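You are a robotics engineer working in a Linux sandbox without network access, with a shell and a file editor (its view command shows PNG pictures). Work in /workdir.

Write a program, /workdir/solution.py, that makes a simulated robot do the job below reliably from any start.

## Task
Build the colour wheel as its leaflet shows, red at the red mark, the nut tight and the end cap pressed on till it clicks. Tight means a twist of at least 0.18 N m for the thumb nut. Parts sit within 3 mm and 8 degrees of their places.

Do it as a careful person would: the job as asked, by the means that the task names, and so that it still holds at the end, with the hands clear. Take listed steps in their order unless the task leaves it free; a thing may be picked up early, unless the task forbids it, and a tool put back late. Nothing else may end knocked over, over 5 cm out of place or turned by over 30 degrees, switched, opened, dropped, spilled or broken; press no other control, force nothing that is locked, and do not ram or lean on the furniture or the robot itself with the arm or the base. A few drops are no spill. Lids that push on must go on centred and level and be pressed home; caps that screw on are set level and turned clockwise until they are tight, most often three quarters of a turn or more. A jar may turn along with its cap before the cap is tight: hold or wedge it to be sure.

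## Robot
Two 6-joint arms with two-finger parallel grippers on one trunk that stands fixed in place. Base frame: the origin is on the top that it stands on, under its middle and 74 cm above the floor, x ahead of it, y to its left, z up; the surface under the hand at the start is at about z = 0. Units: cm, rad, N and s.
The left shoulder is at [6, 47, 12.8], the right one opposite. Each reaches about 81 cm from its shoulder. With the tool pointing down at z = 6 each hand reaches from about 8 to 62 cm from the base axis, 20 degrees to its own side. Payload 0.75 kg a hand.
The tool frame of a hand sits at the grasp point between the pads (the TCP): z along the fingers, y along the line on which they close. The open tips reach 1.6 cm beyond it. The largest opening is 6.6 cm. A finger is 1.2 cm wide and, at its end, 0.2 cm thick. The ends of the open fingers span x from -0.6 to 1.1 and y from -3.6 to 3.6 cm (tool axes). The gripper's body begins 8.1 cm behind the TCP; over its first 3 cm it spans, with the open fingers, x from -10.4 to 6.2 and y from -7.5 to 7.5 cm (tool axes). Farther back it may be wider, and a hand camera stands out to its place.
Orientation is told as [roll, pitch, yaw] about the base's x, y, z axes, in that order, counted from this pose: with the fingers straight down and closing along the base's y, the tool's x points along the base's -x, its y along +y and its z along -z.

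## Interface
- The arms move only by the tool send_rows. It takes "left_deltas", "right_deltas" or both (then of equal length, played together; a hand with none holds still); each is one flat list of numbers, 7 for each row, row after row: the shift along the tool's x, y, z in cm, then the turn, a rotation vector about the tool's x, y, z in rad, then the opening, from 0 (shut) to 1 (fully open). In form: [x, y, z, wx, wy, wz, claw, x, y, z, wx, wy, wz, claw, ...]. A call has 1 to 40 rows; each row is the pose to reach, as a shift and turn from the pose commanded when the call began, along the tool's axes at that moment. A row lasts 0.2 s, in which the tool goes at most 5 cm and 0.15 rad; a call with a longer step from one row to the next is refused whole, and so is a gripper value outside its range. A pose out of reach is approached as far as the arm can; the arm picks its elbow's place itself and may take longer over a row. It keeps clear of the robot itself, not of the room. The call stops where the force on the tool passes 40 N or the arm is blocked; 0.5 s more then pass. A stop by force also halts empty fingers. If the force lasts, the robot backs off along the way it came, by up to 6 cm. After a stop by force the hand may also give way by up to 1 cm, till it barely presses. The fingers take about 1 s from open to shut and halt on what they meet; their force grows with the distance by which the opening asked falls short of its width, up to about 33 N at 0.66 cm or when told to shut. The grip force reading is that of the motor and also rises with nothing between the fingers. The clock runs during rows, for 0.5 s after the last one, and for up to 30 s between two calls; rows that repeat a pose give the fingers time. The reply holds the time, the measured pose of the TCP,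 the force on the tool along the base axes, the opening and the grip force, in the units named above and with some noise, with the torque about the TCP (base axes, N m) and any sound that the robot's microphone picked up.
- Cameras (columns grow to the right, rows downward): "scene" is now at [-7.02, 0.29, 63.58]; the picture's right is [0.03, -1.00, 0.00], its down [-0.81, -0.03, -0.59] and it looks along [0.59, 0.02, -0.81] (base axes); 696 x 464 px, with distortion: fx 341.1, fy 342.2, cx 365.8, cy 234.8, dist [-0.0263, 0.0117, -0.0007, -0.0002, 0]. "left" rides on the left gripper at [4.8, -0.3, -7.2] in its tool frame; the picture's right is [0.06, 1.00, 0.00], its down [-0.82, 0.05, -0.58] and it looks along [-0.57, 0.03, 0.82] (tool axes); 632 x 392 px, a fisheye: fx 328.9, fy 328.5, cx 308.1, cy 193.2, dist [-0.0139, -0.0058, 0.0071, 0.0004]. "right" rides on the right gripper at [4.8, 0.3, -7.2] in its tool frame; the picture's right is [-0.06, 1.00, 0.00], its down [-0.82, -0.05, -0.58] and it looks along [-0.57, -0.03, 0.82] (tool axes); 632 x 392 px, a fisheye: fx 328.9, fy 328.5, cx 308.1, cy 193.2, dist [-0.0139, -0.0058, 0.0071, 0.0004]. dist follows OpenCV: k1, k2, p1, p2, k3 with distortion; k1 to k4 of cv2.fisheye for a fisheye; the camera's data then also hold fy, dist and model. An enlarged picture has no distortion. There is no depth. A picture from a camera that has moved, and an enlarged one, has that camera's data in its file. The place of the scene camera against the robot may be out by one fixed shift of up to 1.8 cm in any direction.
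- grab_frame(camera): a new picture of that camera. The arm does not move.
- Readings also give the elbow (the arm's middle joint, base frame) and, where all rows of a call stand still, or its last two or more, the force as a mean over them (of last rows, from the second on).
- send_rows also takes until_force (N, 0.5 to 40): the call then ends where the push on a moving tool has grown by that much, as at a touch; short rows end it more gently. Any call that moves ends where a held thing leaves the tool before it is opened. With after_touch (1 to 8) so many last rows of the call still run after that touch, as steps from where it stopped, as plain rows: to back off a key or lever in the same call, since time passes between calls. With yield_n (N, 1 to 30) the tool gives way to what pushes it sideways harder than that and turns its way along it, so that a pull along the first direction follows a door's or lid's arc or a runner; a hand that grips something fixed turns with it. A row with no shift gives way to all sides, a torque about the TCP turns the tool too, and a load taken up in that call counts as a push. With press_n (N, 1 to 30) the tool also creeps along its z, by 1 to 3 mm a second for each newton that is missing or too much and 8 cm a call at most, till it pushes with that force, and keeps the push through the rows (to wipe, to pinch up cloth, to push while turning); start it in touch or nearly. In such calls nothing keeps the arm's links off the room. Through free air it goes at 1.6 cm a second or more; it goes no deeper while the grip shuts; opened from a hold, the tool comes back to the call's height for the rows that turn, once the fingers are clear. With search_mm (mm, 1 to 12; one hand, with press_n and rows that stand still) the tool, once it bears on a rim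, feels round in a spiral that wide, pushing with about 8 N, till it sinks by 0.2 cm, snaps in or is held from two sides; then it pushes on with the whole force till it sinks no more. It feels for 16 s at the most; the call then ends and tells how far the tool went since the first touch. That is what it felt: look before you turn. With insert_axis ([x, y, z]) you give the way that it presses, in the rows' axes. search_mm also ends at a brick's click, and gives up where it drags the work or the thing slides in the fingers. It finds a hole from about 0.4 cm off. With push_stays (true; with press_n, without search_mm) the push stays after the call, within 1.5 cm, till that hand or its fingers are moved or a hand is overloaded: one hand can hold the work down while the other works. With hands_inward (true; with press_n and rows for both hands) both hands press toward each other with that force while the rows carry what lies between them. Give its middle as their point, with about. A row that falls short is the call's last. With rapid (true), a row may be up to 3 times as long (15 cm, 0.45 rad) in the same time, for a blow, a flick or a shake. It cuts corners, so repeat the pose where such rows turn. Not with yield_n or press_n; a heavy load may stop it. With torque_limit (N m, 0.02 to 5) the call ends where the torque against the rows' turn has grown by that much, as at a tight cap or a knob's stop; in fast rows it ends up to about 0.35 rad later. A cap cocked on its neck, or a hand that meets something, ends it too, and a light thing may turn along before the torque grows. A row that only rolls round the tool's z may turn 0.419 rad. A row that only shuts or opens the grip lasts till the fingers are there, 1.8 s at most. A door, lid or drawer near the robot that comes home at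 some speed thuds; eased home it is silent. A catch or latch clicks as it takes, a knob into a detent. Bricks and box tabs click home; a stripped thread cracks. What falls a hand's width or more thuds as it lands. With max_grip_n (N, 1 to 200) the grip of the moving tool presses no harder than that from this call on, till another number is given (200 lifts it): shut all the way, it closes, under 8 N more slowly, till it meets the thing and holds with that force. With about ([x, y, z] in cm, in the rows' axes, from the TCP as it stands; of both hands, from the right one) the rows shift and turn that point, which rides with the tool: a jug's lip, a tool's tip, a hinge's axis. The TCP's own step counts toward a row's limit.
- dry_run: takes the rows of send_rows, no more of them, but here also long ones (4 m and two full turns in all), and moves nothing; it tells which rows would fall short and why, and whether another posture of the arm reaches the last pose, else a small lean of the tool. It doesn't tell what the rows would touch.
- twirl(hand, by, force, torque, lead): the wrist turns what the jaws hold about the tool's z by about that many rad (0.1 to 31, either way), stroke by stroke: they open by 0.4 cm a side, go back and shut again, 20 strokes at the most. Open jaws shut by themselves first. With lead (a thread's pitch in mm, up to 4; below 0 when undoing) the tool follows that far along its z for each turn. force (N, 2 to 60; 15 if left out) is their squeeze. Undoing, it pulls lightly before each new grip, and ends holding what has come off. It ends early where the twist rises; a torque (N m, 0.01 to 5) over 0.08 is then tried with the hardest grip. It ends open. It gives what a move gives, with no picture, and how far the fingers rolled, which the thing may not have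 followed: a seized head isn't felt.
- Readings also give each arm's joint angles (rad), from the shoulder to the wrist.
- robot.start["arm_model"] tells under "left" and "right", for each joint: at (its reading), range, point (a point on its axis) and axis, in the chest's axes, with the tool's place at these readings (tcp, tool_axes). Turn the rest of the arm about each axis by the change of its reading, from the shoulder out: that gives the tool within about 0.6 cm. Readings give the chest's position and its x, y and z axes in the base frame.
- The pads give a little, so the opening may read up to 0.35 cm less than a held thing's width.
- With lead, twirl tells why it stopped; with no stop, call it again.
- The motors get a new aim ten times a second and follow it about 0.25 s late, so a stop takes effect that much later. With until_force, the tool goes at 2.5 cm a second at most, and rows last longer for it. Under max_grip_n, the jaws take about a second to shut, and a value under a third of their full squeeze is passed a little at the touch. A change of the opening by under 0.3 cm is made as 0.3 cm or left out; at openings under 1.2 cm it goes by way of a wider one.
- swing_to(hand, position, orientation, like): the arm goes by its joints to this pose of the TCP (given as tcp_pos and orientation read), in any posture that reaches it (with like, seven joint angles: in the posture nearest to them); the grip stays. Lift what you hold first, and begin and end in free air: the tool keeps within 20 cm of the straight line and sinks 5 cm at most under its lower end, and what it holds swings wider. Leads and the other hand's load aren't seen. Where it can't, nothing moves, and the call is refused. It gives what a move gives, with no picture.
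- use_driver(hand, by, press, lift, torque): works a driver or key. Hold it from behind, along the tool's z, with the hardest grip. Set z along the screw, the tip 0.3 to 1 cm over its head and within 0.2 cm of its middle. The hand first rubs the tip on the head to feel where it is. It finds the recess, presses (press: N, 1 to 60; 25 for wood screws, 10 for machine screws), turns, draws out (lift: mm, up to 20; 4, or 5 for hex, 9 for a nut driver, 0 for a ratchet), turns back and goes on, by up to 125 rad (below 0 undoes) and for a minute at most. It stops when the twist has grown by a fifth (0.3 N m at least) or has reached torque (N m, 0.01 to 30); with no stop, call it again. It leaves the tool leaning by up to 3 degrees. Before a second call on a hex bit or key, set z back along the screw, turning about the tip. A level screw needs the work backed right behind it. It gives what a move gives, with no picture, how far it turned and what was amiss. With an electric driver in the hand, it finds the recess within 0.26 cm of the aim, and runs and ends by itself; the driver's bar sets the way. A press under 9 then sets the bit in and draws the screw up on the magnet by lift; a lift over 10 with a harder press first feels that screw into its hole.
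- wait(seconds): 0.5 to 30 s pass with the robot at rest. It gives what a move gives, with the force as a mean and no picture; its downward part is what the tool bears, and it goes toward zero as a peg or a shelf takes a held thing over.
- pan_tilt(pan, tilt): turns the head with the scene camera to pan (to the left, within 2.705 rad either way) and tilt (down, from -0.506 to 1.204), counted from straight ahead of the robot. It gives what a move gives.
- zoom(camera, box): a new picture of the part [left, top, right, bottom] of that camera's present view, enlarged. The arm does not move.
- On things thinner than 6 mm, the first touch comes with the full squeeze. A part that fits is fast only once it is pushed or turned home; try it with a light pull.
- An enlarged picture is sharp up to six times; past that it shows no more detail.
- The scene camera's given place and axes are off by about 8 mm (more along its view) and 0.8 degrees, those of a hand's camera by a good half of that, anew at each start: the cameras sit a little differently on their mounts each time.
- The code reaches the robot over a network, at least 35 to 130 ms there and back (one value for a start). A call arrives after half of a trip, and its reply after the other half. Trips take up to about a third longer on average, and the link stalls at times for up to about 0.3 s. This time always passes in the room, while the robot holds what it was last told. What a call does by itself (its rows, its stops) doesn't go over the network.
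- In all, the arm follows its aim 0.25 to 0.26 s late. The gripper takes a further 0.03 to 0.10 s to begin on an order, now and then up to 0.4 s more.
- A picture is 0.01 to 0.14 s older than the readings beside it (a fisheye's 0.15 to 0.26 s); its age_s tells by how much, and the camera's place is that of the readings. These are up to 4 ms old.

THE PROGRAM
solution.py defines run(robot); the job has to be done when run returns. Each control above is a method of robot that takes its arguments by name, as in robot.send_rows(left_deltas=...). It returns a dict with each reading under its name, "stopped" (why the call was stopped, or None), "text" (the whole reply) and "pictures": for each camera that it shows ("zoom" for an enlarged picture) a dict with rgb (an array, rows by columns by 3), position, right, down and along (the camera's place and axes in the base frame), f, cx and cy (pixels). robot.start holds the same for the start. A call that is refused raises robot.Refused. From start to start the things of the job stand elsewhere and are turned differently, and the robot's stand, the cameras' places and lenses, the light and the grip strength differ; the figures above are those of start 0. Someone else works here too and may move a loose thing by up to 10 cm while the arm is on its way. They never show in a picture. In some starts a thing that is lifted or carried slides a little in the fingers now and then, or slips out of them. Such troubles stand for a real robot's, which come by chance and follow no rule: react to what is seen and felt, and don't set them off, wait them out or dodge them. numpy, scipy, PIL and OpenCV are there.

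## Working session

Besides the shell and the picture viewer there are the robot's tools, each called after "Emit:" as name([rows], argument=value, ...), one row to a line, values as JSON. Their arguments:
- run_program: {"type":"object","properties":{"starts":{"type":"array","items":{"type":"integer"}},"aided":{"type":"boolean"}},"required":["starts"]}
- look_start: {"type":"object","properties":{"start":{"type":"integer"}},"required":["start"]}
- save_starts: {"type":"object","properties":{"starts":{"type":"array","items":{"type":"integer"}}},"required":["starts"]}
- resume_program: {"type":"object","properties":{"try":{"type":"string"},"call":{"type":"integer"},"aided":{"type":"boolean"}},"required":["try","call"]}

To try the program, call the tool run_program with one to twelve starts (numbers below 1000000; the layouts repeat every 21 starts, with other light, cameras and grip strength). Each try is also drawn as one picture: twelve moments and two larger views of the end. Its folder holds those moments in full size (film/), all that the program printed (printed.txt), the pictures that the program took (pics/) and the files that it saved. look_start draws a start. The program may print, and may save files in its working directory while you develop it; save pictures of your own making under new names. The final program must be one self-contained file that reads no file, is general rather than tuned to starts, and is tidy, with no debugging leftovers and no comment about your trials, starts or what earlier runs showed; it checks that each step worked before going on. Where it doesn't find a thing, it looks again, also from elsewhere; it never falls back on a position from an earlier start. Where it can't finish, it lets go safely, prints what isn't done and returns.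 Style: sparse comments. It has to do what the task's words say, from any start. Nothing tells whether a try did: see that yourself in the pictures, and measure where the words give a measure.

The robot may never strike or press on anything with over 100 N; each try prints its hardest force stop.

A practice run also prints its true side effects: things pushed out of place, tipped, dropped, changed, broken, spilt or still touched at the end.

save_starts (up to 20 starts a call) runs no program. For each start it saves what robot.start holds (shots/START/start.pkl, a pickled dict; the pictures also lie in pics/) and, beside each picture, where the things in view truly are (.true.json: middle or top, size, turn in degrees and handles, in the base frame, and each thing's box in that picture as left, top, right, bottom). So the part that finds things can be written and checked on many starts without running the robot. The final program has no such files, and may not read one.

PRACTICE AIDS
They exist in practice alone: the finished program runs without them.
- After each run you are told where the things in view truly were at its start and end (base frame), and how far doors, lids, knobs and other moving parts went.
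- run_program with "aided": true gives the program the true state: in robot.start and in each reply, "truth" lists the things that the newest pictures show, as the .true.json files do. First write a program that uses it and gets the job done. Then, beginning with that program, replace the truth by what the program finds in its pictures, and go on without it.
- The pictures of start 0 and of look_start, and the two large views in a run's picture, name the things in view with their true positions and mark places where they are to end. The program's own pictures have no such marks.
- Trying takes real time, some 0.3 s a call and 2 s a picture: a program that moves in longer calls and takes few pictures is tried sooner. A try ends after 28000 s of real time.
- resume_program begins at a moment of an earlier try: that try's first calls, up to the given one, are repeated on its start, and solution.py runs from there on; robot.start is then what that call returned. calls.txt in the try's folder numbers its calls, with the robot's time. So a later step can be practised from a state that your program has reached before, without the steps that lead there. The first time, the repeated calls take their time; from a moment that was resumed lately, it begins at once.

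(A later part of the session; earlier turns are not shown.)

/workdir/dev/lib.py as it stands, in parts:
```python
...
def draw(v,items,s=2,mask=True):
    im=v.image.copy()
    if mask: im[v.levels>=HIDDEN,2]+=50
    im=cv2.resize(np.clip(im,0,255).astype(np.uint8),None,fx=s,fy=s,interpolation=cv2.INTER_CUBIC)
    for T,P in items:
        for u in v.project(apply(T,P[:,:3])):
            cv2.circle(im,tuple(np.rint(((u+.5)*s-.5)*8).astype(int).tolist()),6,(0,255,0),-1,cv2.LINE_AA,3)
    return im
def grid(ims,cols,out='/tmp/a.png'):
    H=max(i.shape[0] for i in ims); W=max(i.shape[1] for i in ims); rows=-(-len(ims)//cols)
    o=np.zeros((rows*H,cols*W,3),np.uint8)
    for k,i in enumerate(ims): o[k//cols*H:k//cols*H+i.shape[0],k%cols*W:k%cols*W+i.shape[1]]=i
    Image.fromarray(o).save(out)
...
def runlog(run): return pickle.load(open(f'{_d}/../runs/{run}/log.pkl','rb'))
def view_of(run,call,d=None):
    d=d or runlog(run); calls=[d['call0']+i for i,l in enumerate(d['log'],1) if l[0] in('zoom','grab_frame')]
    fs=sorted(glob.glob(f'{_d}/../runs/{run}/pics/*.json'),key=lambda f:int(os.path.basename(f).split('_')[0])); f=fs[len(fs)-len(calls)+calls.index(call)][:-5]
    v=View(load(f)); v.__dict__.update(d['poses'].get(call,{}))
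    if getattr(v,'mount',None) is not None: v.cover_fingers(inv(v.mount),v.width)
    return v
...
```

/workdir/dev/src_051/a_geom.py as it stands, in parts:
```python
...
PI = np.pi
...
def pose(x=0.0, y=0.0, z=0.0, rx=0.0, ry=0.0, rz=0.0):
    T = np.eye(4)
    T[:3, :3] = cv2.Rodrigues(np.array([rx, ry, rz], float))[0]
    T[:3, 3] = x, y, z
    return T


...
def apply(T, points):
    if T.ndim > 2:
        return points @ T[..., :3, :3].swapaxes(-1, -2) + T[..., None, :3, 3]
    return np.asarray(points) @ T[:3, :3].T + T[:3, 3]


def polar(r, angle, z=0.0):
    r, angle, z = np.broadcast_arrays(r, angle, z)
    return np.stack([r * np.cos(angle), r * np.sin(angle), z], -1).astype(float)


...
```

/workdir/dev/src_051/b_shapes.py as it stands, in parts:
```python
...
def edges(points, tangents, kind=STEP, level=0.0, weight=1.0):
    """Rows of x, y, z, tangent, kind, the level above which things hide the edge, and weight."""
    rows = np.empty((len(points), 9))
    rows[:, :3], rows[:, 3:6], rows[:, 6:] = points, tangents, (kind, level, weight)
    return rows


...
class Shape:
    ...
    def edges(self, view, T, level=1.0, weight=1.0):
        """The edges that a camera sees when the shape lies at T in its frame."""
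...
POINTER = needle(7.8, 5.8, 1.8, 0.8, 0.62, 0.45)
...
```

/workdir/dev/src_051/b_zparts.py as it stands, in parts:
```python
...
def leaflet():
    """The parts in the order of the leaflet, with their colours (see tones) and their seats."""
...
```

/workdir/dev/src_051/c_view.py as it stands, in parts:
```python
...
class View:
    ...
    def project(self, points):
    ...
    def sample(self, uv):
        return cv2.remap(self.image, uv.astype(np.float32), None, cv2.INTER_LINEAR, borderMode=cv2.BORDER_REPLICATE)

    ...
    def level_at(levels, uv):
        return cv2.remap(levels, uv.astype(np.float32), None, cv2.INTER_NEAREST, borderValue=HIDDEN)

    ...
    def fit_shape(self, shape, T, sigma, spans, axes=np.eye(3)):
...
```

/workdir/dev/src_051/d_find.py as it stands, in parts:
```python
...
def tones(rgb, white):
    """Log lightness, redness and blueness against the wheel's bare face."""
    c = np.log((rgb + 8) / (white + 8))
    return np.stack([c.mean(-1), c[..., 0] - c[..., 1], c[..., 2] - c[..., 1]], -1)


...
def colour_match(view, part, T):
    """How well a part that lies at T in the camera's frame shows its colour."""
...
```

Emit:
run_program(starts=[130,296,211,226,201,248,233,268,288,227,270,297])

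```text
start 130: the program ran to its end; ended at 1364 s after 743 calls; force stops 0; side effects: none; picture: runs/051_start130/film.png
truly, at the start (base frame, cm): red colour block middle [17.8, -16.3, 1.2], turned -37.0 degrees; orange colour block middle [33.5, -35.7, 1.7], turned -100.0 degrees; yellow colour block middle [23.2, 18.7, 1.7], turned 153.0 degrees; green colour block middle [48.0, 39.6, 1.7], turned 88.0 degrees; teal colour block middle [33.5, -23.7, 1.7], turned -82.0 degrees; blue colour block middle [25.5, 36.3, 1.7], turned -84.0 degrees; purple colour block middle [22.7, -32.9, 1.7], turned 108.0 degrees; pink colour block middle [33.7, 23.5, 1.7], turned 142.0 degrees; white shade block middle [41.9, 22.3, 2.3], turned -96.0 degrees; grey shade block middle [45.7, -34.6, 2.3], turned 99.0 degrees; black shade block middle [41.4, 35.3, 2.3], turned -86.0 degrees; brown shade block middle [41.9, -21.7, 2.3], turned -83.0 degrees; wooden hub middle [51.5, 21.2, 2.8], turned -178.0 degrees; pointer middle [48.0, 9.3, 1.3], turned -107.0 degrees; steel collar middle [48.7, -10.5, 1.3], turned -124.0 degrees; thumb nut middle [51.3, -19.7, 1.6], turned -90.0 degrees
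truly, at the end (base frame, cm): red colour block middle [39.5, 0.3, 3.5], turned -90.0 degrees; orange colour block middle [37.4, -4.7, 3.5], turned -136.0 degrees; yellow colour block middle [32.2, -6.8, 3.5], turned 179.0 degrees; green colour block middle [27.1, -4.6, 3.5], turned 134.0 degrees; teal colour block middle [25.1, 0.5, 3.5], turned 89.0 degrees; blue colour block middle [27.2, 5.7, 3.5], turned 44.0 degrees; purple colour block middle [32.4, 7.7, 3.5], turned -1.0 degrees; pink colour block middle [37.5, 5.5, 3.5], turned -46.0 degrees; white shade block middle [35.7, 0.4, 4.1], turned -90.0 degrees; grey shade block middle [32.3, -3.0, 4.1], turned 179.0 degrees; black shade block middle [28.8, 0.5, 4.1], turned 89.0 degrees; brown shade block middle [32.4, 3.9, 4.1], turned -1.0 degrees; wooden hub middle [32.3, 0.4, 4.6], turned -59.0 degrees; pointer middle [32.3, 0.5, 6.9], turned -1.0 degrees; steel collar middle [32.2, 0.5, 7.7], turned -65.0 degrees; thumb nut middle [32.3, 0.5, 8.8], turned 123.0 degrees

start 296: the program ran to its end; ended at 1366 s after 749 calls; force stops 0; side effects: none; picture: runs/051_start296/film.png
truly, at the start (base frame, cm): red colour block middle [19.3, -24.8, 1.4], turned -110.0 degrees; orange colour block middle [33.7, -46.9, 1.7], turned 9.0 degrees; yellow colour block middle [5.4, 13.2, 0.8], turned 22.0 degrees; green colour block middle [33.2, 27.8, 1.7], turned -85.0 degrees; teal colour block middle [33.5, -28.7, 1.7], turned -82.0 degrees; blue colour block middle [2.8, 28.9, 0.8], turned -90.0 degrees; purple colour block middle [19.8, -37.8, 1.4], turned -108.0 degrees; pink colour block middle [49.0, 28.3, 1.7], turned -119.0 degrees; white shade block middle [41.9, 17.3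, 2.3], turned -96.0 degrees; grey shade block middle [45.8, -32.0, 2.3], turned 159.0 degrees; black shade block middle [38.7, 39.5, 1.9], turned -142.0 degrees; brown shade block middle [41.0, -21.2, 2.3], turned 116.0 degrees; wooden hub middle [32.5, 17.7, 2.8], turned -90.0 degrees; pointer middle [49.9, -7.7, 1.3], turned -72.0 degrees; steel collar middle [49.2, -18.2, 1.3], turned -90.0 degrees; thumb nut middle [50.1, -23.0, 1.6], turned 142.0 degrees
truly, at the end (base frame, cm): red colour block middle [39.4, -4.8, 3.5], turned -90.0 degrees; orange colour block middle [37.3, -9.8, 3.5], turned -135.0 degrees; yellow colour block middle [32.2, -11.9, 3.5], turned -179.0 degrees; green colour block middle [27.1, -9.8, 3.5], turned 135.0 degrees; teal colour block middle [24.9, -4.7, 3.5], turned 90.0 degrees; blue colour block middle [27.1, 0.4, 3.5], turned 45.0 degrees; purple colour block middle [32.2, 2.5, 3.5], turned 0.0 degrees; pink colour block middle [37.4, 0.4, 3.5], turned -45.0 degrees; white shade block middle [35.7, -4.7, 4.1], turned -91.0 degrees; grey shade block middle [32.2, -8.2, 4.1], turned -180.0 degrees; black shade block middle [28.8, -4.8, 4.1], turned 90.0 degrees; brown shade block middle [32.2, -1.2, 4.1], turned 0.0 degrees; wooden hub middle [32.2, -4.7, 4.6], turned -93.0 degrees; pointer middle [32.2, -4.7, 6.9], turned 180.0 degrees; steel collar middle [32.2, -4.7, 7.7], turned -120.0 degrees; thumb nut middle [32.2, -4.7, 8.8], turned 85.0 degrees
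Trying again: the teal block is not where it was

start 211: the program ran to its end; ended at 2490 s after 850 calls; force stops 0; side effects: none; picture: runs/051_start211/film.png
truly, at the start (base frame, cm): red colour block middle [13.9, -8.6, 0.8], turned -101.0 degrees; orange colour block middle [33.3, -44.5, 1.7], turned -17.0 degrees; yellow colour block middle [18.5, 16.8, 1.3], turned 1.0 degrees; green colour block middle [45.2, 35.9, 1.7], turned -16.0 degrees; teal colour block middle [33.5, -28.7, 1.7], turned -82.0 degrees; blue colour block middle [12.7, 2.3, 0.8], turned 67.0 degrees; purple colour block middle [21.7, -38.4, 1.7], turned -131.0 degrees; pink colour block middle [33.6, 37.9, 1.7], turned 144.0 degrees; white shade block middle [41.9, 17.3, 2.3], turned -96.0 degrees; grey shade block middle [48.9, -37.5, 2.3], turned 146.0 degrees; black shade block middle [43.4, 27.6, 2.3], turned 48.0 degrees; brown shade block middle [41.9, -26.7, 2.3], turned -83.0 degrees; wooden hub middle [34.4, -19.7, 2.8], turned 152.0 degrees; pointer middle [46.6, -6.6, 1.3], turned 98.0 degrees; steel collar middle [51.6, -13.6, 1.3], turned -165.0 degrees; thumb nut middle [49.7, -25.2, 1.6], turned -90.0 degrees
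truly, at the end (base frame, cm): red colour block middle [39.6, -4.6, 3.5], turned -90.0 degrees; orange colour block middle [37.5, -9.7, 3.5], turned -135.0 degrees; yellow colour block middle [32.3, -11.8, 3.5], turned -180.0 degrees; green colour block middle [27.1, -9.6, 3.5], turned 135.0 degrees; teal colour block middle [25.1, -4.5, 3.5], turned 90.0 degrees; blue colour block middle [27.2, 0.6, 3.5], turned 44.0 degrees; purple colour block middle [32.3, 2.7, 3.5], turned 0.0 degrees; pink colour block middle [37.5, 0.6, 3.5], turned -45.0 degrees; white shade block middle [35.7, -4.6, 4.1], turned -90.0 degrees; grey shade block middle [32.3, -8.0, 4.1], turned 180.0 degrees; black shade block middle [28.9, -4.5, 4.1], turned 90.0 degrees; brown shade block middle [32.3, -1.1, 4.1], turned 0.0 degrees; wooden hub middle [32.3, -4.6, 4.6], turned -177.0 degrees; pointer middle [46.6, -6.6, 1.3], turned 98.0 degrees; steel collar middle [51.6, -13.6, 1.3], turned -165.0 degrees; thumb nut middle [49.7, -25.2, 1.6], turned -90.0 degrees
Trying again: the red block slid in the fingers
Trying again: the teal block slid in the fingers
Trying again: the pointer is not where it was
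Trying again: the pointer is not where it was
Trying again: the pointer is not where it was
Trying again: the pointer was not found
Trying again: the pointer is not where it was
Trying again: the pointer is not where it was
Trying again: the pointer is not where it was
Trying again: the pointer was not found
Trying again: the pointer is not where it was
Trying again: the pointer is not where it was
Trying again: the pointer is not where it was
Trying again: the pointer was not found
Trying again: the pointer is not where it was
Trying again: the pointer is not where it was
Trying again: the pointer is not where it was
Trying again: the pointer was not found

start 226: the program ran to its end; ended at 1399 s after 754 calls; force stops 0; side effects: none; picture: runs/051_start226/film.png
truly, at the start (base frame, cm): red colour block middle [13.0, -9.2, 0.8], turned -173.0 degrees; orange colour block middle [34.4, -43.5, 1.7], turned -7.0 degrees; yellow colour block middle [19.5, 11.9, 1.4], turned 158.0 degrees; green colour block middle [49.2, 25.0, 1.7], turned 89.0 degrees; teal colour block middle [33.5, -28.7, 1.7], turned -82.0 degrees; blue colour block middle [20.0, 24.2, 1.5], turned 97.0 degrees; purple colour block middle [14.5, -21.7, 0.8], turned -156.0 degrees; pink colour block middle [33.5, 31.3, 1.7], turned -95.0 degrees; white shade block middle [41.9, 17.3, 2.3], turned -96.0 degrees; grey shade block middle [48.2, -45.9, 2.3], turned -146.0 degrees; black shade block middle [45.5, 37.2, 2.3], turned 179.0 degrees; brown shade block middle [41.9, -26.7, 2.3], turned -83.0 degrees; wooden hub middle [47.8, 13.1, 2.8], turned -177.0 degrees; pointer middle [49.2, -4.7, 1.3], turned -87.0 degrees; steel collar middle [43.0, 10.0, 1.3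], turned 43.0 degrees; thumb nut middle [49.7, -22.1, 1.6], turned 96.0 degrees
truly, at the end (base frame, cm): red colour block middle [39.1, -5.1, 3.5], turned -90.0 degrees; orange colour block middle [37.0, -10.2, 3.5], turned -135.0 degrees; yellow colour block middle [31.9, -12.3, 3.5], turned 180.0 degrees; green colour block middle [26.7, -10.2, 3.5], turned 136.0 degrees; teal colour block middle [24.6, -5.1, 3.5], turned 90.0 degrees; blue colour block middle [26.8, 0.0, 3.5], turned 45.0 degrees; purple colour block middle [31.8, 2.2, 3.5], turned 0.0 degrees; pink colour block middle [36.9, 0.1, 3.5], turned -45.0 degrees; white shade block middle [35.3, -5.1, 4.1], turned -90.0 degrees; grey shade block middle [31.9, -8.5, 4.1], turned 180.0 degrees; black shade block middle [28.4, -5.1, 4.1], turned 90.0 degrees; brown shade block middle [31.9, -1.6, 4.1], turned 0.0 degrees; wooden hub middle [31.8, -5.0, 4.6], turned 154.0 degrees; pointer middle [31.9, -5.0, 6.9], turned 179.0 degrees; steel collar middle [31.9, -5.0, 7.7], turned 166.0 degrees; thumb nut middle [31.8, -5.1, 8.8], turned 24.0 degrees
Trying again: the end cap is not where it was

start 201: the program ran to its end; ended at 1267 s after 701 calls; force stops 0; side effects: none; picture: runs/051_start201/film.png
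truly, at the start (base frame, cm): red colour block middle [22.3, -23.8, 1.7], turned 102.0 degrees; orange colour block middle [36.7, -47.4, 1.6], turned -105.0 degrees; yellow colour block middle [18.3, 16.2, 1.3], turned -15.0 degrees; green colour block middle [33.5, 19.3, 1.7], turned -80.0 degrees; teal colour block middle [33.5, -28.7, 1.7], turned -82.0 degrees; blue colour block middle [12.7, 27.5, 0.8], turned -36.0 degrees; purple colour block middle [25.1, -34.7, 1.7], turned 162.0 degrees; pink colour block middle [36.6, 38.2, 1.6], turned 51.0 degrees; white shade block middle [41.1, 10.1, 2.3], turned 14.0 degrees; grey shade block middle [45.1, -41.3, 2.3], turned -146.0 degrees; black shade block middle [47.0, 38.8, 2.0], turned -10.0 degrees; brown shade block middle [42.2, -23.7, 2.3], turned -96.0 degrees; wooden hub middle [49.7, 11.5, 2.8], turned -63.0 degrees; pointer middle [49.2, -4.7, 1.3], turned -87.0 degrees; steel collar middle [36.8, -18.3, 1.3], turned -113.0 degrees; thumb nut middle [50.1, -18.1, 1.6], turned -58.0 degrees
truly, at the end (base frame, cm): red colour block middle [39.5, -4.6, 3.5], turned -89.0 degrees; orange colour block middle [37.5, -9.7, 3.5], turned -134.0 degrees; yellow colour block middle [32.4, -11.9, 3.5], turned -179.0 degrees; green colour block middle [27.2, -9.9, 3.5], turned 136.0 degrees; teal colour block middle [25.0, -4.9, 3.5], turned 91.0 degrees; blue colour block middle [27.1, 0.2, 3.5], turned 46.0 degrees; purple colour block middle [32.1, 2.5, 3.5], turned 1.0 degrees; pink colour block middle [37.3, 0.5, 3.5], turned -44.0 degrees; white shade block middle [35.8, -4.6, 4.1], turned -89.0 degrees; grey shade block middle [32.4, -8.2, 4.1], turned -178.0 degrees; black shade block middle [28.8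, -4.8, 4.1], turned 91.0 degrees; brown shade block middle [32.2, -1.3, 4.1], turned 1.0 degrees; wooden hub middle [32.3, -4.7, 4.6], turned -105.0 degrees; pointer middle [32.3, -4.8, 6.9], turned -179.0 degrees; steel collar middle [32.3, -4.7, 7.7], turned -82.0 degrees; thumb nut middle [32.3, -4.7, 8.8], turned -117.0 degrees

start 248: the program ran to its end; ended at 1443 s after 819 calls; force stops 0; side effects: none; picture: runs/051_start248/film.png
truly, at the start (base frame, cm): red colour block middle [8.5, -24.6, 0.8], turned 70.0 degrees; orange colour block middle [33.5, -40.7, 1.7], turned -100.0 degrees; yellow colour block middle [22.6, 18.8, 1.7], turned 11.0 degrees; green colour block middle [42.8, 27.3, 1.7], turned -77.0 degrees; teal colour block middle [33.5, -28.7, 1.7], turned -82.0 degrees; blue colour block middle [13.7, 16.4, 0.8], turned -117.0 degrees; purple colour block middle [25.5, -40.7, 1.7], turned -85.0 degrees; pink colour block middle [33.5, 31.3, 1.7], turned -95.0 degrees; white shade block middle [43.2, 15.4, 2.3], turned -18.0 degrees; grey shade block middle [49.5, -37.9, 2.3], turned 99.0 degrees; black shade block middle [44.7, 37.6, 2.3], turned -86.0 degrees; brown shade block middle [41.9, -26.7, 2.3], turned -83.0 degrees; wooden hub middle [51.7, 12.6, 2.8], turned -173.0 degrees; pointer middle [51.2, -3.2, 1.3], turned -81.0 degrees; steel collar middle [51.4, -25.6, 1.3], turned -82.0 degrees; thumb nut middle [38.8, -19.3, 1.6], turned 99.0 degrees
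truly, at the end (base frame, cm): red colour block middle [39.3, -4.9, 3.5], turned -89.0 degrees; orange colour block middle [37.3, -10.0, 3.5], turned -135.0 degrees; yellow colour block middle [32.1, -12.1, 3.5], turned -180.0 degrees; green colour block middle [27.0, -10.0, 3.5], turned 136.0 degrees; teal colour block middle [24.9, -4.9, 3.5], turned 90.0 degrees; blue colour block middle [27.0, 0.3, 3.5], turned 45.0 degrees; purple colour block middle [32.1, 2.4, 3.5], turned 0.0 degrees; pink colour block middle [37.2, 0.3, 3.5], turned -45.0 degrees; white shade block middle [35.6, -4.9, 4.1], turned -90.0 degrees; grey shade block middle [32.1, -8.3, 4.1], turned -180.0 degrees; black shade block middle [28.7, -4.9, 4.1], turned 90.0 degrees; brown shade block middle [32.1, -1.4, 4.1], turned 0.0 degrees; wooden hub middle [32.1, -4.9, 4.6], turned 121.0 degrees; pointer middle [32.1, -4.9, 6.9], turned -1.0 degrees; steel collar middle [32.1, -4.9, 7.7], turned -112.0 degrees; thumb nut middle [32.1, -4.9, 8.8], turned 88.0 degrees
Trying again: a part slipped out of the right hand
Trying again: a part slipped out of the right hand

start 233: the program ran to its end; ended at 1432 s after 772 calls; force stops 0; side effects: none; picture: runs/051_start233/film.png
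truly, at the start (base frame, cm): red colour block middle [19.3, -24.8, 1.4], turned -110.0 degrees; orange colour block middle [33.7, -46.9, 1.7], turned 9.0 degrees; yellow colour block middle [5.4, 13.2, 0.8], turned 22.0 degrees; green colour block middle [33.2, 27.8, 1.7], turned -85.0 degrees; teal colour block middle [33.5, -28.7, 1.7], turned -82.0 degrees; blue colour block middle [2.8, 28.9, 0.8], turned -90.0 degrees; purple colour block middle [19.8, -37.8, 1.4], turned -108.0 degrees; pink colour block middle [49.0, 28.3, 1.7], turned -119.0 degrees; white shade block middle [41.9, 17.3, 2.3], turned -96.0 degrees; grey shade block middle [45.8, -32.0, 2.3], turned 159.0 degrees; black shade block middle [38.7, 39.5, 1.9], turned -142.0 degrees; brown shade block middle [41.0, -21.2, 2.3], turned 116.0 degrees; wooden hub middle [32.5, 17.7, 2.8], turned -90.0 degrees; pointer middle [49.9, -7.7, 1.3], turned -72.0 degrees; steel collar middle [49.2, -18.2, 1.3], turned -90.0 degrees; thumb nut middle [50.1, -23.0, 1.6], turned 142.0 degrees
truly, at the end (base frame, cm): red colour block middle [39.6, -4.7, 3.5], turned -90.0 degrees; orange colour block middle [37.5, -9.8, 3.5], turned -135.0 degrees; yellow colour block middle [32.4, -11.9, 3.5], turned 180.0 degrees; green colour block middle [27.3, -9.7, 3.5], turned 135.0 degrees; teal colour block middle [25.2, -4.6, 3.5], turned 90.0 degrees; blue colour block middle [27.3, 0.5, 3.5], turned 45.0 degrees; purple colour block middle [32.4, 2.6, 3.5], turned 0.0 degrees; pink colour block middle [37.5, 0.5, 3.5], turned -45.0 degrees; white shade block middle [35.9, -4.6, 4.1], turned -90.0 degrees; grey shade block middle [32.4, -8.1, 4.1], turned 180.0 degrees; black shade block middle [28.9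, -4.6, 4.1], turned 90.0 degrees; brown shade block middle [32.4, -1.3, 4.1], turned 0.0 degrees; wooden hub middle [32.4, -4.6, 4.6], turned -93.0 degrees; pointer middle [32.4, -4.6, 6.9], turned 180.0 degrees; steel collar middle [32.4, -4.7, 7.7], turned -120.0 degrees; thumb nut middle [32.4, -4.7, 8.8], turned 87.0 degrees
Trying again: the teal block is not where it was

start 268: the program ran to its end; ended at 1396 s after 801 calls; force stops 0; side effects: none; picture: runs/051_start268/film.png
truly, at the start (base frame, cm): red colour block middle [13.0, -9.2, 0.8], turned -173.0 degrees; orange colour block middle [34.4, -43.5, 1.7], turned -7.0 degrees; yellow colour block middle [19.5, 11.9, 1.4], turned 158.0 degrees; green colour block middle [49.2, 25.0, 1.7], turned 89.0 degrees; teal colour block middle [33.5, -28.7, 1.7], turned -82.0 degrees; blue colour block middle [20.0, 24.2, 1.5], turned 97.0 degrees; purple colour block middle [14.5, -21.7, 0.8], turned -156.0 degrees; pink colour block middle [33.5, 31.3, 1.7], turned -95.0 degrees; white shade block middle [41.9, 17.3, 2.3], turned -96.0 degrees; grey shade block middle [48.2, -45.9, 2.3], turned -146.0 degrees; black shade block middle [45.5, 37.2, 2.3], turned 179.0 degrees; brown shade block middle [41.9, -26.7, 2.3], turned -83.0 degrees; wooden hub middle [47.8, 13.1, 2.8], turned -177.0 degrees; pointer middle [49.2, -4.7, 1.3], turned -87.0 degrees; steel collar middle [43.0, 10.0, 1.3], turned 43.0 degrees; thumb nut middle [49.7, -22.1, 1.6], turned 96.0 degrees
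truly, at the end (base frame, cm): red colour block middle [39.2, -5.2, 3.5], turned -90.0 degrees; orange colour block middle [37.1, -10.2, 3.5], turned -135.0 degrees; yellow colour block middle [32.0, -12.3, 3.5], turned 180.0 degrees; green colour block middle [26.8, -10.2, 3.5], turned 135.0 degrees; teal colour block middle [24.7, -5.0, 3.5], turned 90.0 degrees; blue colour block middle [26.8, 0.0, 3.5], turned 45.0 degrees; purple colour block middle [31.9, 2.1, 3.5], turned 0.0 degrees; pink colour block middle [37.1, 0.0, 3.5], turned -45.0 degrees; white shade block middle [35.4, -5.1, 4.1], turned -91.0 degrees; grey shade block middle [32.0, -8.5, 4.1], turned 180.0 degrees; black shade block middle [28.5, -5.1, 4.1], turned 90.0 degrees; brown shade block middle [32.0, -1.7, 4.1], turned 0.0 degrees; wooden hub middle [31.9, -5.0, 4.6], turned 155.0 degrees; pointer middle [32.0, -5.1, 6.9], turned 179.0 degrees; steel collar middle [32.0, -5.1, 7.7], turned 131.0 degrees; thumb nut middle [31.9, -5.1, 8.8], turned 39.0 degrees
Trying again: the orange block is not where it was
Trying again: the end cap did not click

start 288: the program ran to its end; ended at 1395 s after 802 calls; force stops 0; side effects: none; picture: runs/051_start288/film.png
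truly, at the start (base frame, cm): red colour block middle [21.7, -29.3, 1.7], turned -40.0 degrees; orange colour block middle [36.5, -44.0, 1.7], turned -103.0 degrees; yellow colour block middle [23.8, 17.9, 1.7], turned -64.0 degrees; green colour block middle [33.5, 19.3, 1.7], turned -80.0 degrees; teal colour block middle [35.2, -32.8, 1.7], turned 26.0 degrees; blue colour block middle [6.7, 17.2, 0.8], turned 149.0 degrees; purple colour block middle [20.4, -39.5, 1.6], turned -33.0 degrees; pink colour block middle [33.5, 31.3, 1.7], turned -95.0 degrees; white shade block middle [36.2, 9.8, 2.3], turned 6.0 degrees; grey shade block middle [46.7, -34.1, 2.3], turned 2.0 degrees; black shade block middle [46.3, 35.9, 2.3], turned -125.0 degrees; brown shade block middle [47.7, -26.4, 2.3], turned -76.0 degrees; wooden hub middle [45.9, 13.7, 2.8], turned -20.0 degrees; pointer middle [49.2, -4.7, 1.3], turned -87.0 degrees; steel collar middle [39.8, -18.8, 1.3], turned 43.0 degrees; thumb nut middle [48.8, -19.1, 1.6], turned 95.0 degrees
truly, at the end (base frame, cm): red colour block middle [40.1, -4.5, 3.5], turned -91.0 degrees; orange colour block middle [37.9, -9.6, 3.5], turned -136.0 degrees; yellow colour block middle [32.8, -11.6, 3.5], turned 179.0 degrees; green colour block middle [27.7, -9.3, 3.5], turned 134.0 degrees; teal colour block middle [25.7, -4.2, 3.5], turned 88.0 degrees; blue colour block middle [27.9, 0.8, 3.5], turned 44.0 degrees; purple colour block middle [33.1, 2.8, 3.5], turned -1.0 degrees; pink colour block middle [38.1, 0.7, 3.5], turned -45.0 degrees; white shade block middle [36.4, -4.4, 4.1], turned -92.0 degrees; grey shade block middle [32.9, -7.8, 4.1], turned 179.0 degrees; black shade block middle [29.5, -4.3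, 4.1], turned 89.0 degrees; brown shade block middle [32.9, -0.9, 4.1], turned -1.0 degrees; wooden hub middle [32.9, -4.3, 4.6], turned -20.0 degrees; pointer middle [32.9, -4.4, 6.9], turned 179.0 degrees; steel collar middle [32.9, -4.4, 7.7], turned 60.0 degrees; thumb nut middle [32.9, -4.3, 8.8], turned 28.0 degrees
Trying again: a part slipped out of the right hand
Trying again: the pink block slid in the fingers
Trying again: the end cap did not click

start 227: the program ran to its end; ended at 1347 s after 731 calls; force stops 0; side effects: none; picture: runs/051_start227/film.png
truly, at the start (base frame, cm): red colour block middle [8.5, -24.6, 0.8], turned 70.0 degrees; orange colour block middle [33.5, -40.7, 1.7], turned -100.0 degrees; yellow colour block middle [22.6, 18.8, 1.7], turned 11.0 degrees; green colour block middle [42.8, 27.3, 1.7], turned -77.0 degrees; teal colour block middle [33.5, -28.7, 1.7], turned -82.0 degrees; blue colour block middle [13.7, 16.4, 0.8], turned -117.0 degrees; purple colour block middle [25.5, -40.7, 1.7], turned -85.0 degrees; pink colour block middle [33.5, 31.3, 1.7], turned -95.0 degrees; white shade block middle [43.2, 15.4, 2.3], turned -18.0 degrees; grey shade block middle [49.5, -37.8, 2.3], turned 99.0 degrees; black shade block middle [44.7, 37.6, 2.3], turned -86.0 degrees; brown shade block middle [41.9, -26.7, 2.3], turned -83.0 degrees; wooden hub middle [51.7, 12.6, 2.8], turned -173.0 degrees; pointer middle [51.2, -3.2, 1.3], turned -81.0 degrees; steel collar middle [51.4, -25.6, 1.3], turned -81.0 degrees; thumb nut middle [38.8, -19.3, 1.6], turned 99.0 degrees
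truly, at the end (base frame, cm): red colour block middle [39.7, -4.6, 3.5], turned -90.0 degrees; orange colour block middle [37.6, -9.6, 3.5], turned -135.0 degrees; yellow colour block middle [32.5, -11.8, 3.5], turned 180.0 degrees; green colour block middle [27.3, -9.6, 3.5], turned 135.0 degrees; teal colour block middle [25.3, -4.5, 3.5], turned 90.0 degrees; blue colour block middle [27.4, 0.6, 3.5], turned 45.0 degrees; purple colour block middle [32.5, 2.7, 3.5], turned 0.0 degrees; pink colour block middle [37.6, 0.6, 3.5], turned -45.0 degrees; white shade block middle [36.0, -4.6, 4.1], turned -90.0 degrees; grey shade block middle [32.5, -8.0, 4.1], turned 180.0 degrees; black shade block middle [29.0, -4.6, 4.1], turned 90.0 degrees; brown shade block middle [32.5, -1.1, 4.1], turned -1.0 degrees; wooden hub middle [32.5, -4.5, 4.6], turned 117.0 degrees; pointer middle [32.5, -4.5, 6.9], turned 179.0 degrees; steel collar middle [32.5, -4.5, 7.7], turned -117.0 degrees; thumb nut middle [32.5, -4.6, 8.8], turned 98.0 degrees

start 270: the program ran to its end; ended at 1278 s after 706 calls; force stops 0; side effects: none; picture: runs/051_start270/film.png
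truly, at the start (base frame, cm): red colour block middle [7.2, -11.5, 0.8], turned 118.0 degrees; orange colour block middle [34.0, -45.6, 1.7], turned -118.0 degrees; yellow colour block middle [10.8, 24.2, 0.8], turned 151.0 degrees; green colour block middle [48.6, 32.4, 1.7], turned 173.0 degrees; teal colour block middle [33.5, -28.7, 1.7], turned -82.0 degrees; blue colour block middle [25.8, 20.1, 1.7], turned 68.0 degrees; purple colour block middle [9.4, -25.6, 0.8], turned -138.0 degrees; pink colour block middle [34.7, 30.0, 1.7], turned 180.0 degrees; white shade block middle [49.2, -8.0, 2.3], turned -171.0 degrees; grey shade block middle [44.9, -44.1, 2.3], turned -41.0 degrees; black shade block middle [33.0, 21.1, 2.3], turned -88.0 degrees; brown shade block middle [40.0, -24.0, 2.3], turned -89.0 degrees; wooden hub middle [44.7, 16.9, 2.8], turned 174.0 degrees; pointer middle [36.5, 10.7, 1.3], turned 0.0 degrees; steel collar middle [45.8, -20.1, 1.3], turned -83.0 degrees; thumb nut middle [50.6, -23.1, 1.6], turned 112.0 degrees
truly, at the end (base frame, cm): red colour block middle [39.5, -5.0, 3.5], turned -91.0 degrees; orange colour block middle [37.4, -10.0, 3.5], turned -135.0 degrees; yellow colour block middle [32.2, -12.1, 3.5], turned 180.0 degrees; green colour block middle [27.1, -10.1, 3.5], turned 135.0 degrees; teal colour block middle [25.1, -4.9, 3.5], turned 90.0 degrees; blue colour block middle [27.2, 0.2, 3.5], turned 45.0 degrees; purple colour block middle [32.3, 2.3, 3.5], turned -1.0 degrees; pink colour block middle [37.4, 0.1, 3.5], turned -45.0 degrees; white shade block middle [35.7, -5.0, 4.1], turned -90.0 degrees; grey shade block middle [32.3, -8.4, 4.1], turned 180.0 degrees; black shade block middle [28.8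, -4.9, 4.1], turned 90.0 degrees; brown shade block middle [32.3, -1.4, 4.1], turned 0.0 degrees; wooden hub middle [32.2, -4.9, 4.6], turned 148.0 degrees; pointer middle [32.3, -4.9, 6.9], turned 179.0 degrees; steel collar middle [32.3, -4.9, 7.7], turned -117.0 degrees; thumb nut middle [32.3, -4.9, 8.8], turned 55.0 degrees
Trying again: the end cap did not click

start 297: the program ran to its end; ended at 1384 s after 796 calls; force stops 0; side effects: none; picture: runs/051_start297/film.png
truly, at the start (base frame, cm): red colour block middle [18.9, -26.9, 1.3], turned 52.0 degrees; orange colour block middle [33.5, -40.7, 1.7], turned -100.0 degrees; yellow colour block middle [10.6, 3.9, 0.8], turned 59.0 degrees; green colour block middle [49.5, 30.4, 1.7], turned 12.0 degrees; teal colour block middle [33.5, -28.7, 1.7], turned -82.0 degrees; blue colour block middle [22.9, 29.7, 1.7], turned -71.0 degrees; purple colour block middle [25.5, -40.7, 1.7], turned -85.0 degrees; pink colour block middle [40.5, 37.5, 1.7], turned 67.0 degrees; white shade block middle [41.9, 17.3, 2.3], turned -96.0 degrees; grey shade block middle [43.5, -36.8, 2.3], turned -62.0 degrees; black shade block middle [33.7, 19.8, 2.3], turned 151.0 degrees; brown shade block middle [41.9, -26.7, 2.3], turned -83.0 degrees; wooden hub middle [49.4, 13.8, 2.8], turned 66.0 degrees; pointer middle [49.2, -4.7, 1.3], turned -87.0 degrees; steel collar middle [50.6, 6.2, 1.3], turned 93.0 degrees; thumb nut middle [50.5, -15.7, 1.6], turned -95.0 degrees
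truly, at the end (base frame, cm): red colour block middle [39.6, -4.6, 3.5], turned -90.0 degrees; orange colour block middle [37.4, -9.6, 3.5], turned -135.0 degrees; yellow colour block middle [32.3, -11.8, 3.5], turned 180.0 degrees; green colour block middle [27.2, -9.6, 3.5], turned 135.0 degrees; teal colour block middle [25.2, -4.5, 3.5], turned 90.0 degrees; blue colour block middle [27.3, 0.6, 3.5], turned 45.0 degrees; purple colour block middle [32.4, 2.7, 3.5], turned -1.0 degrees; pink colour block middle [37.5, 0.5, 3.5], turned -44.0 degrees; white shade block middle [35.8, -4.5, 4.1], turned -91.0 degrees; grey shade block middle [32.4, -8.0, 4.1], turned -180.0 degrees; black shade block middle [28.9, -4.5, 4.1], turned 90.0 degrees; brown shade block middle [32.4, -1.1, 4.1], turned -1.0 degrees; wooden hub middle [32.3, -4.5, 4.6], turned 14.0 degrees; pointer middle [32.4, -4.6, 6.9], turned -180.0 degrees; steel collar middle [32.3, -4.6, 7.7], turned 18.0 degrees; thumb nut middle [32.3, -4.5, 8.8], turned -154.0 degrees
Trying again: the teal block is not where it was
Trying again: the pink block slid in the fingers
```

```bash
cd /workdir/dev; grep -n "CHECKPOINT 12" ../runs/051_start211/notes.txt; grep -E "pointer|TROUBLE" ../runs/051_start211/notes.txt | cut -c1-200 | head -32; for d in ../runs/051*; do echo $d $(grep -c CHECKPOINT $d/notes.txt); grep -E "pressed|heard|on wheel end cap|did not click" $d/notes.txt | cut -c1-130 | tail -12 | grep -E -B1 -A1 "did not click|pressed" | grep -v "^--" | grep -E "pressed|did not"; done
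```

```text
420:#547 CHECKPOINT 12
#39 found pointer 0.81 [14.45 -1.89 -1.87  0.95 -0.39 98.8 ]
#73 TROUBLE the red block slid in the fingers
#248 TROUBLE the teal block slid in the fingers
#548 plan pointer 4.22 right [0.3  0.   1.78 0.   0.   0.  ] [14.45 -1.89 -1.87  0.95 -0.39 98.8 ] [ 0.  -0.   3.8  0.  -0.   0. ] fit 38.59
#551 found pointer 0.4 [14.4  -1.81 -1.88 -0.36  0.83 97.86]
#551 TROUBLE the pointer is not where it was
#563 found pointer 0.82 [14.45 -1.89 -1.87  0.97 -0.38 98.81]
#564 plan pointer 4.28 right [0.3  0.   1.78 0.   0.   0.  ] [ 14.45  -1.89  -1.87   0.37   0.93 -81.18] [ 0.  -0.   3.8  0.  -0.   0. ] fit 36.49
#567 found pointer 0.44 [ 14.44  -1.78  -1.9    0.46   1.05 -82.01]
#567 TROUBLE the pointer is not where it was
#579 found pointer 0.82 [14.45 -1.89 -1.87  1.   -0.39 98.84]
#580 plan pointer 5.72 right [0.3  0.   1.78 0.   0.   0.  ] [14.45 -1.89 -1.87  1.   -0.39 98.84] [ 0.  -0.   3.8  0.  -0.   0. ] fit 38.59
#583 found pointer 0.36 [14.41 -1.83 -1.88 -0.62  0.56 97.92]
#583 TROUBLE the pointer is not where it was
#595 found pointer 0.27 [21.5  -5.75 -1.73 -0.25 -0.62 91.83]
#596 found pointer 0.17 [-2.79  1.01  0.23 -1.99  6.6  88.79]
#599 found pointer 0.09 [ -3.29  -1.04  -0.16 -25.77   9.06 159.23]
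#599 on wheel pointer [-0.13 -0.17 -0.08  0.32 -0.39 -5.99] 0.2 0.05
#599 on wheel pointer [-0.12 -0.15 -0.15  0.29 -0.13 -7.04] 0.19 0.05
#599 on wheel pointer [-0.12 -0.19 -0.08 -0.29 -0.19 10.21] 0.18 0.05
#599 on wheel pointer [ -0.12  -0.14  -0.11   0.81  -0.06 -28.69] 0.28 0.03
#599 on wheel pointer [-0.11 -0.19 -0.09 -0.2  -0.24 28.54] 0.23 0.05
#599 on wheel pointer [ -0.07   0.07   0.1    0.12   0.82 -35.36] 0.21 0.02
#599 on wheel pointer [ 0.04 -0.22 -0.1   0.29  0.2  30.86] 0.19 0.03
#599 on wheel pointer [ -0.13  -0.18  -0.     0.19  -0.73 -51.45] 0.16 0.02
#599 on wheel pointer [-0.1  -0.17 -0.09  0.15 -0.27 47.31] 0.21 0.02
#599 on wheel pointer [ -0.11  -0.16  -0.15  -0.23  -1.05 -61.61] 0.21 0.02
#599 on wheel pointer [-0.01 -0.16 -0.07  0.27 -0.24 59.26] 0.12 0.01
#599 on wheel pointer [ -0.17  -0.18  -0.05  -0.45  -0.23 -66.28] 0.19 0.02
#599 on wheel pointer [-0.43  0.13 -0.06 -0.33 -0.53 73.75] 0.17 0.01
#599 on wheel pointer [  0.03   0.     0.    -0.09  -0.05 -84.02] 0.18 0.01
#599 on wheel pointer [-0.15 -0.13 -0.12  0.25 -0.59 90.3 ] 0.15 0.01
../runs/051_start130 18
#737 pressed [-0.16 -0.03 -0.03  0.4  -0.43 -0.51] [-3.5, 6.1, 11.6] 0.0
../runs/051_start201 18
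#695 pressed [ 0.18  0.09 -0.05 -0.76 -0.08  0.1 ] [-0.6, -0.8, 10.0] 0.0
../runs/051_start211 14
../runs/051_start226 18
#748 pressed [ 0.   -0.1  -0.01  0.17  0.4   0.04] [0.1, 0.0, 11.9] 0.0
../runs/051_start227 18
#725 pressed [-0.1   0.05 -0.03  0.37 -0.39 -0.56] [-2.9, -3.9, 11.7] 0.0
../runs/051_start233 18
#766 pressed [-0.24  0.04 -0.03 -0.68 -0.75  0.03] [3.4, 4.8, 13.9] 0.0
../runs/051_start248 18
#813 pressed [ 0.12 -0.01  0.01  0.32 -0.24 -0.11] [3.0, 4.0, 13.9] 0.0
../runs/051_start268 18
#783 pressed [-0.05  0.37  0.01 -0.58  0.05 -0.12] [2.1, 3.7, 11.5] 0.0
#784 pressed [-0.03  0.51  0.07 -0.76  0.17 -0.12] [0.1, -1.3, 15.3] 0.0
#788 TROUBLE the end cap did not click
#795 pressed [-0.07 -0.   -0.03 -0.01 -0.18  0.31] [1.5, -0.8, 13.9] 0.0
../runs/051_start270 18
#685 pressed [-0.11 -0.5   0.05  0.03 -0.49  0.78] [0.5, -1.4, 12.3] 0.0
#689 TROUBLE the end cap did not click
#700 pressed [ 0.15 -0.07 -0.02  0.12 -0.05 -0.22] [0.8, 1.8, 17.0] 0.0
../runs/051_start288 18
#784 pressed [-0.12  0.55  0.04 -1.16 -0.31  0.25] [0.5, -0.2, 13.6] 0.0
#788 TROUBLE the end cap did not click
#796 pressed [-0.25  0.11  0.    0.21 -0.15 -0.18] [-1.3, -1.4, 11.0] 0.0
../runs/051_start296 18
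#743 pressed [ 0.06  0.07 -0.07  0.09 -0.24  0.41] [4.1, 5.1, 17.3] 0.0
../runs/051_start297 18
#790 pressed [ 0.07 -0.04 -0.06  0.26 -0.38 -0.18] [-0.7, 0.4, 12.7] 0.0
```

```bash
cd /workdir/dev; export OMP_NUM_THREADS=1 OPENBLAS_NUM_THREADS=1
cat > /tmp/t.py <<'E'
from lib import *
run='051_start211'; L=runlog(run); P=leaflet(); p=P[13]
ims=[]
for c in (551,567):
    v=view_of(run,c,L); g=pose(14.45,-1.89,-1.87,rz=np.radians(98.8))
    T,share,n=v.fit_shape(POINTER,inv(v.pose)@g,(0.4,0.4,0.14,0.02,0.02,0.12),(20,10,5,3,2))
    uv = v.project(apply(T, np.multiply.outer((0.68, 0.85), POINTER.outline) + (0, 0, POINTER.height)))
    seen=v.level_at(v.levels,uv)==0; t=tones(v.sample(uv),v.white)[seen]
    print(share,n,colour_match(v,p,T),v.white,np.median(v.sample(uv)[seen],0),np.percentile(t,(10,50,90),axis=0),seen.mean())
    ims.append(draw(v,[(T,POINTER.edges(v,T))],1,False))
grid(ims,2)
for r in ('051_start130','051_start226','051_start201','051_start233','051_start248','051_start296'):
    print(r,[a['white'] for a in runlog(r)['states']['ready']['arms']])
E
PYTHONPATH=$PYTHONPATH:. python /tmp/t.py; sed -n '/CHECKPOINT 15/,$p' ../runs/051_start288/notes.txt | cut -c1-150 | tail -42
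```

```text
0.9375 90 0.18023364959061247 [254.812 254.657 251.375] [45.937 40.96  35.703] [[-1.899  0.062 -0.113]
 [-1.679  0.089 -0.095]
 [-1.256  0.107 -0.074]] 0.839622641509434
0.9375 90 0.2116876772627682 [254.812 254.657 251.375] [42.192 39.131 34.432] [[-1.929  0.048 -0.105]
 [-1.727  0.07  -0.09 ]
 [-0.988  0.086 -0.075]] 0.839622641509434
051_start130 [array([252.645, 244.062, 228.062], dtype=float32), array([254.   , 245.488, 222.672], dtype=float32)]
051_start226 [array([210.518, 195.06 , 168.834], dtype=float32), array([243.714, 232.465, 208.968], dtype=float32)]
051_start201 [array([172.754, 152.271, 130.826], dtype=float32), array([150.596, 133.93 , 112.673], dtype=float32)]
051_start233 [array([211.662, 187.5  , 149.029], dtype=float32), array([243.857, 194.376, 145.555], dtype=float32)]
051_start248 [array([186.965, 188.934, 179.527], dtype=float32), array([152.789, 156.042, 143.104], dtype=float32)]
051_start296 [array([254.67 , 254.264, 244.013], dtype=float32), array([235.288, 227.42 , 210.125], dtype=float32)]
#749 aimed [ 0.07  0.01  8.61  0.01  0.22 -0.06]
#751 in [ 0.14  0.05  8.15 -0.1  -0.75 -0.06] [6.9, -13.4, 3.8]
#754 hold [-0.02 -0.03  0.01  0.41 -0.46 -0.03] 0.89 41
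#754 wheel [ 0.78  0.33 -0.04 -0.1   0.15 -1.23] 0.78 218
#755   miss [0.11 0.07 0.15] [-0.11 -0.02  0.07]
#756   miss [ 0.14 -0.16  0.41] [ 0.17 -0.82  0.15]
#757   miss [-0.11  0.16 -0.18] [0.23 0.45 0.17]
#758   miss [-0.04  0.07 -0.56] [-0.08  0.58 -0.34]
#759 aimed [-0.26  0.16  8.25  0.29  0.35  0.23]
#760 in [-0.28  0.13  8.27  0.19  0.46  0.21] [3.5, -7.2, 0.2]
#763 hold [ 0.02  0.   -0.03 -0.04  0.78  0.01] 0.85 39
#763 wheel [ 0.8   0.31 -0.04 -0.06  0.13 -1.24] 0.83 228
#764   miss [-0.16 -0.11  0.09] [ 0.48 -0.28 -0.02]
#765   miss [ 0.15 -0.03  0.11] [-0.26 -0.32  0.07]
#766   miss [-0.01  0.02  0.01] [ 0.08  0.23 -0.13]
#766 aimed [ 0.14 -0.05  8.64  0.11 -0.23 -0.11]
#768 in [-0.14 -0.03  7.78  0.21 -0.23 -0.05] [7.8, -17.4, 2.4]
#769 hold [ 0.03 -0.01 -0.01  0.03  0.38 -0.03] 0.77 36
#769 wheel [ 0.76  0.33 -0.05  0.02  0.05 -1.16] 0.81 226
#770 wheel [ 0.77  0.34 -0.06  0.09  0.03 -1.14] 0.8 220
#774 wheel [ 0.77  0.36 -0.03  0.09  0.01 -1.12] 0.81 247
#774 on wheel end cap [-0.   -0.04  0.15  0.26  0.73  0.01] 0.89 0.8
#774 way [0, 1] [0] 1
#776 way [0, 1] [0] 1
#779 wheel [ 0.72  0.34 -0.06  0.05  0.07 -1.11] 0.88 348
#779 on wheel end cap [-0.04 -0.06  0.24 -0.2   0.11  0.  ] 0.93 0.75
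#780   miss [ 0.08 -0.46  0.68] [ 1.21 -0.18 -0.  ]
#781   miss [-0.1   0.19  0.02] [-0.33 -0.25 -0.13]
#782   miss [ 0.04 -0.06 -0.01] [-0.04  0.14 -0.15]
#784 pressed [-0.12  0.55  0.04 -1.16 -0.31  0.25] [0.5, -0.2, 13.6] 0.0
#788 on wheel end cap [-0.07  0.03  0.09 -0.36 -0.16 -0.01] 0.95 0.75
#788 TROUBLE the end cap did not click
#789 way [0, 1] [0] 1
#792 wheel [ 0.72  0.34 -0.06  0.05  0.01 -1.01] 0.85 355
#792 on wheel end cap [-0.11  0.    0.13 -0.02  0.19 -0.03] 0.94 0.85
#793   miss [ 0.16 -0.11  0.02] [-0.32 -0.5  -0.  ]
#794   miss [-0.01 -0.08  0.02] [-0.38 -0.15  0.09]
#796 TEXT heard: snap
#796 pressed [-0.25  0.11  0.    0.21 -0.15 -0.18] [-1.3, -1.4, 11.0] 0.0
#800 on wheel end cap [-0.04 -0.03  0.09 -0.15  0.36 -0.05] 0.94 0.82
#800 CHECKPOINT 16
#800 way [0, 1] [0] 1
```

View /tmp/a.png

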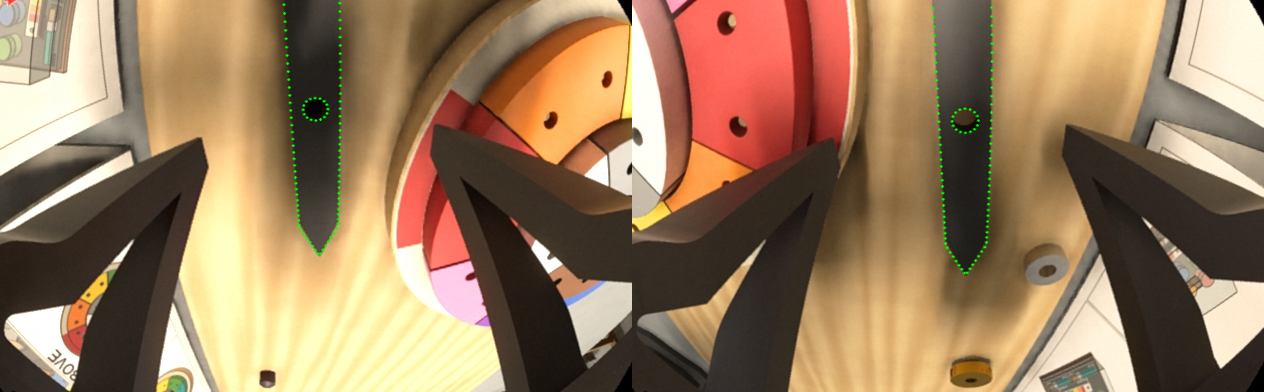

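```bash
cd /workdir/dev; export OMP_NUM_THREADS=1 OPENBLAS_NUM_THREADS=1
cat > wh.py <<'E'
from lib import *
np.set_printoptions(suppress=True,precision=2,linewidth=200)
def samples(view,T):
    uv = view.project(apply(T, polar(np.array([[6.3], [8.5], [10]]), np.arange(60) * PI / 30)))
    return view.sample(uv)[view.level_at(view.levels, uv) == 0]
hue=lambda c:np.log((c[...,[0,2]]+8)/(c[...,1:2]+8))
for run in ('051_start211','051_start296','051_start130','051_start226','051_start233','051_start201','042_start125','042_start120'):
    L=runlog(run); fits={}
    for c,name,r,a,_ in L['views']:
        if name=='fit_wheel' and 6<c<31 and r[1]>fits.get(c,(0,0.5))[1]: fits[c]=r
    cs=sorted(fits)
    for arm in ([c for c in cs if c<19],[c for c in cs if c>=19]):
        S=[samples(view_of(run,c,L),fits[c][0]) for c in arm]; A=np.vstack(S); ok=A.max(1)<245
        print(run,np.median(S[0],0),hue(np.median(S[0],0)),'| unclipped',[round(float((s.max(1)<245).mean()),1) for s in S],hue(np.median(A[ok],0)),np.median(hue(A[ok]),0), np.median(A[ok],0))
E
python wh.py
```

```text
051_start211 [254.81 254.66 251.38] [ 0.   -0.01] | unclipped [0.1, 0.1, 0.1, 0.1, 0.1] [ 0.09 -0.17] [ 0.09 -0.16] [218.31 198.09 166.56]
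051_start211 [254.94 254.24 225.91] [ 0.   -0.11] | unclipped [0.1, 0.4, 0.2, 0.2, 0.1, 0.3] [ 0.08 -0.16] [ 0.07 -0.15] [223.07 206.3  175.28]
051_start296 [254.67 254.26 244.01] [ 0.   -0.04] | unclipped [0.2, 0.4, 0.6, 0.5, 0.1, 0.2] [ 0.08 -0.08] [ 0.06 -0.08] [223.44 205.07 188.2 ]
051_start296 [235.29 227.42 210.12] [ 0.03 -0.08] | unclipped [0.7, 0.9, 1.0, 0.6, 1.0, 0.4] [ 0.02 -0.08] [ 0.02 -0.08] [226.51 220.81 203.88]
051_start130 [252.64 244.06 228.06] [ 0.03 -0.07] | unclipped [0.3, 0.3, 0.4, 0.2, 0.1, 0.3] [ 0.08 -0.12] [ 0.06 -0.12] [221.5  204.   179.35]
051_start130 [254.   245.49 222.67] [ 0.03 -0.09] | unclipped [0.3, 0.2, 0.1, 0.1, 0.2] [ 0.06 -0.13] [ 0.05 -0.12] [225.91 212.66 185.09]
051_start226 [210.52 195.06 168.83] [ 0.07 -0.14] | unclipped [1.0, 1.0, 1.0, 1.0, 1.0, 1.0] [ 0.07 -0.14] [ 0.07 -0.13] [206.73 191.82 166.19]
051_start226 [243.71 232.46 208.97] [ 0.05 -0.1 ] | unclipped [0.5, 0.8, 0.1, 0.4, 0.1, 0.4] [ 0.05 -0.1 ] [ 0.05 -0.1 ] [235.37 223.04 200.5 ]
051_start233 [211.66 187.5  149.03] [ 0.12 -0.22] | unclipped [1.0, 1.0, 1.0, 1.0, 1.0, 1.0] [ 0.12 -0.22] [ 0.12 -0.21] [210.28 185.8  147.79]
051_start233 [243.86 194.38 145.55] [ 0.22 -0.28] | unclipped [0.5, 0.9, 0.6, 0.7, 0.9, 0.7] [ 0.23 -0.28] [ 0.22 -0.27] [226.89 178.61 133.48]
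051_start201 [172.75 152.27 130.83] [ 0.12 -0.14] | unclipped [1.0, 1.0, 1.0, 1.0, 1.0, 1.0] [ 0.12 -0.15] [ 0.12 -0.15] [175.81 154.85 132.59]
051_start201 [150.6  133.93 112.67] [ 0.11 -0.16] | unclipped [1.0, 1.0, 1.0, 1.0, 1.0, 1.0] [ 0.11 -0.16] [ 0.11 -0.16] [149.48 132.8  112.18]
042_start125 [244.81 219.   188.41] [ 0.11 -0.14] | unclipped [0.5, 0.8, 0.1, 0.7, 1.0, 0.2] [ 0.11 -0.14] [ 0.11 -0.14] [233.35 208.54 179.46]
042_start125 [254.23 235.88 198.84] [ 0.07 -0.16] | unclipped [0.1, 0.2, 0.1, 0.2, 0.1, 0.2] [ 0.12 -0.17] [ 0.11 -0.17] [233.62 206.09 172.47]
042_start120 [208.25 192.56 166.05] [ 0.08 -0.14] | unclipped [1.0, 1.0, 1.0, 1.0, 1.0, 1.0] [ 0.08 -0.15] [ 0.08 -0.14] [203.61 188.14 161.59]
042_start120 [164.07 162.68 148.1 ] [ 0.01 -0.09] | unclipped [1.0, 1.0, 1.0, 1.0, 1.0, 1.0] [ 0.01 -0.09] [ 0.01 -0.09] [168.53 166.67 151.12]
```

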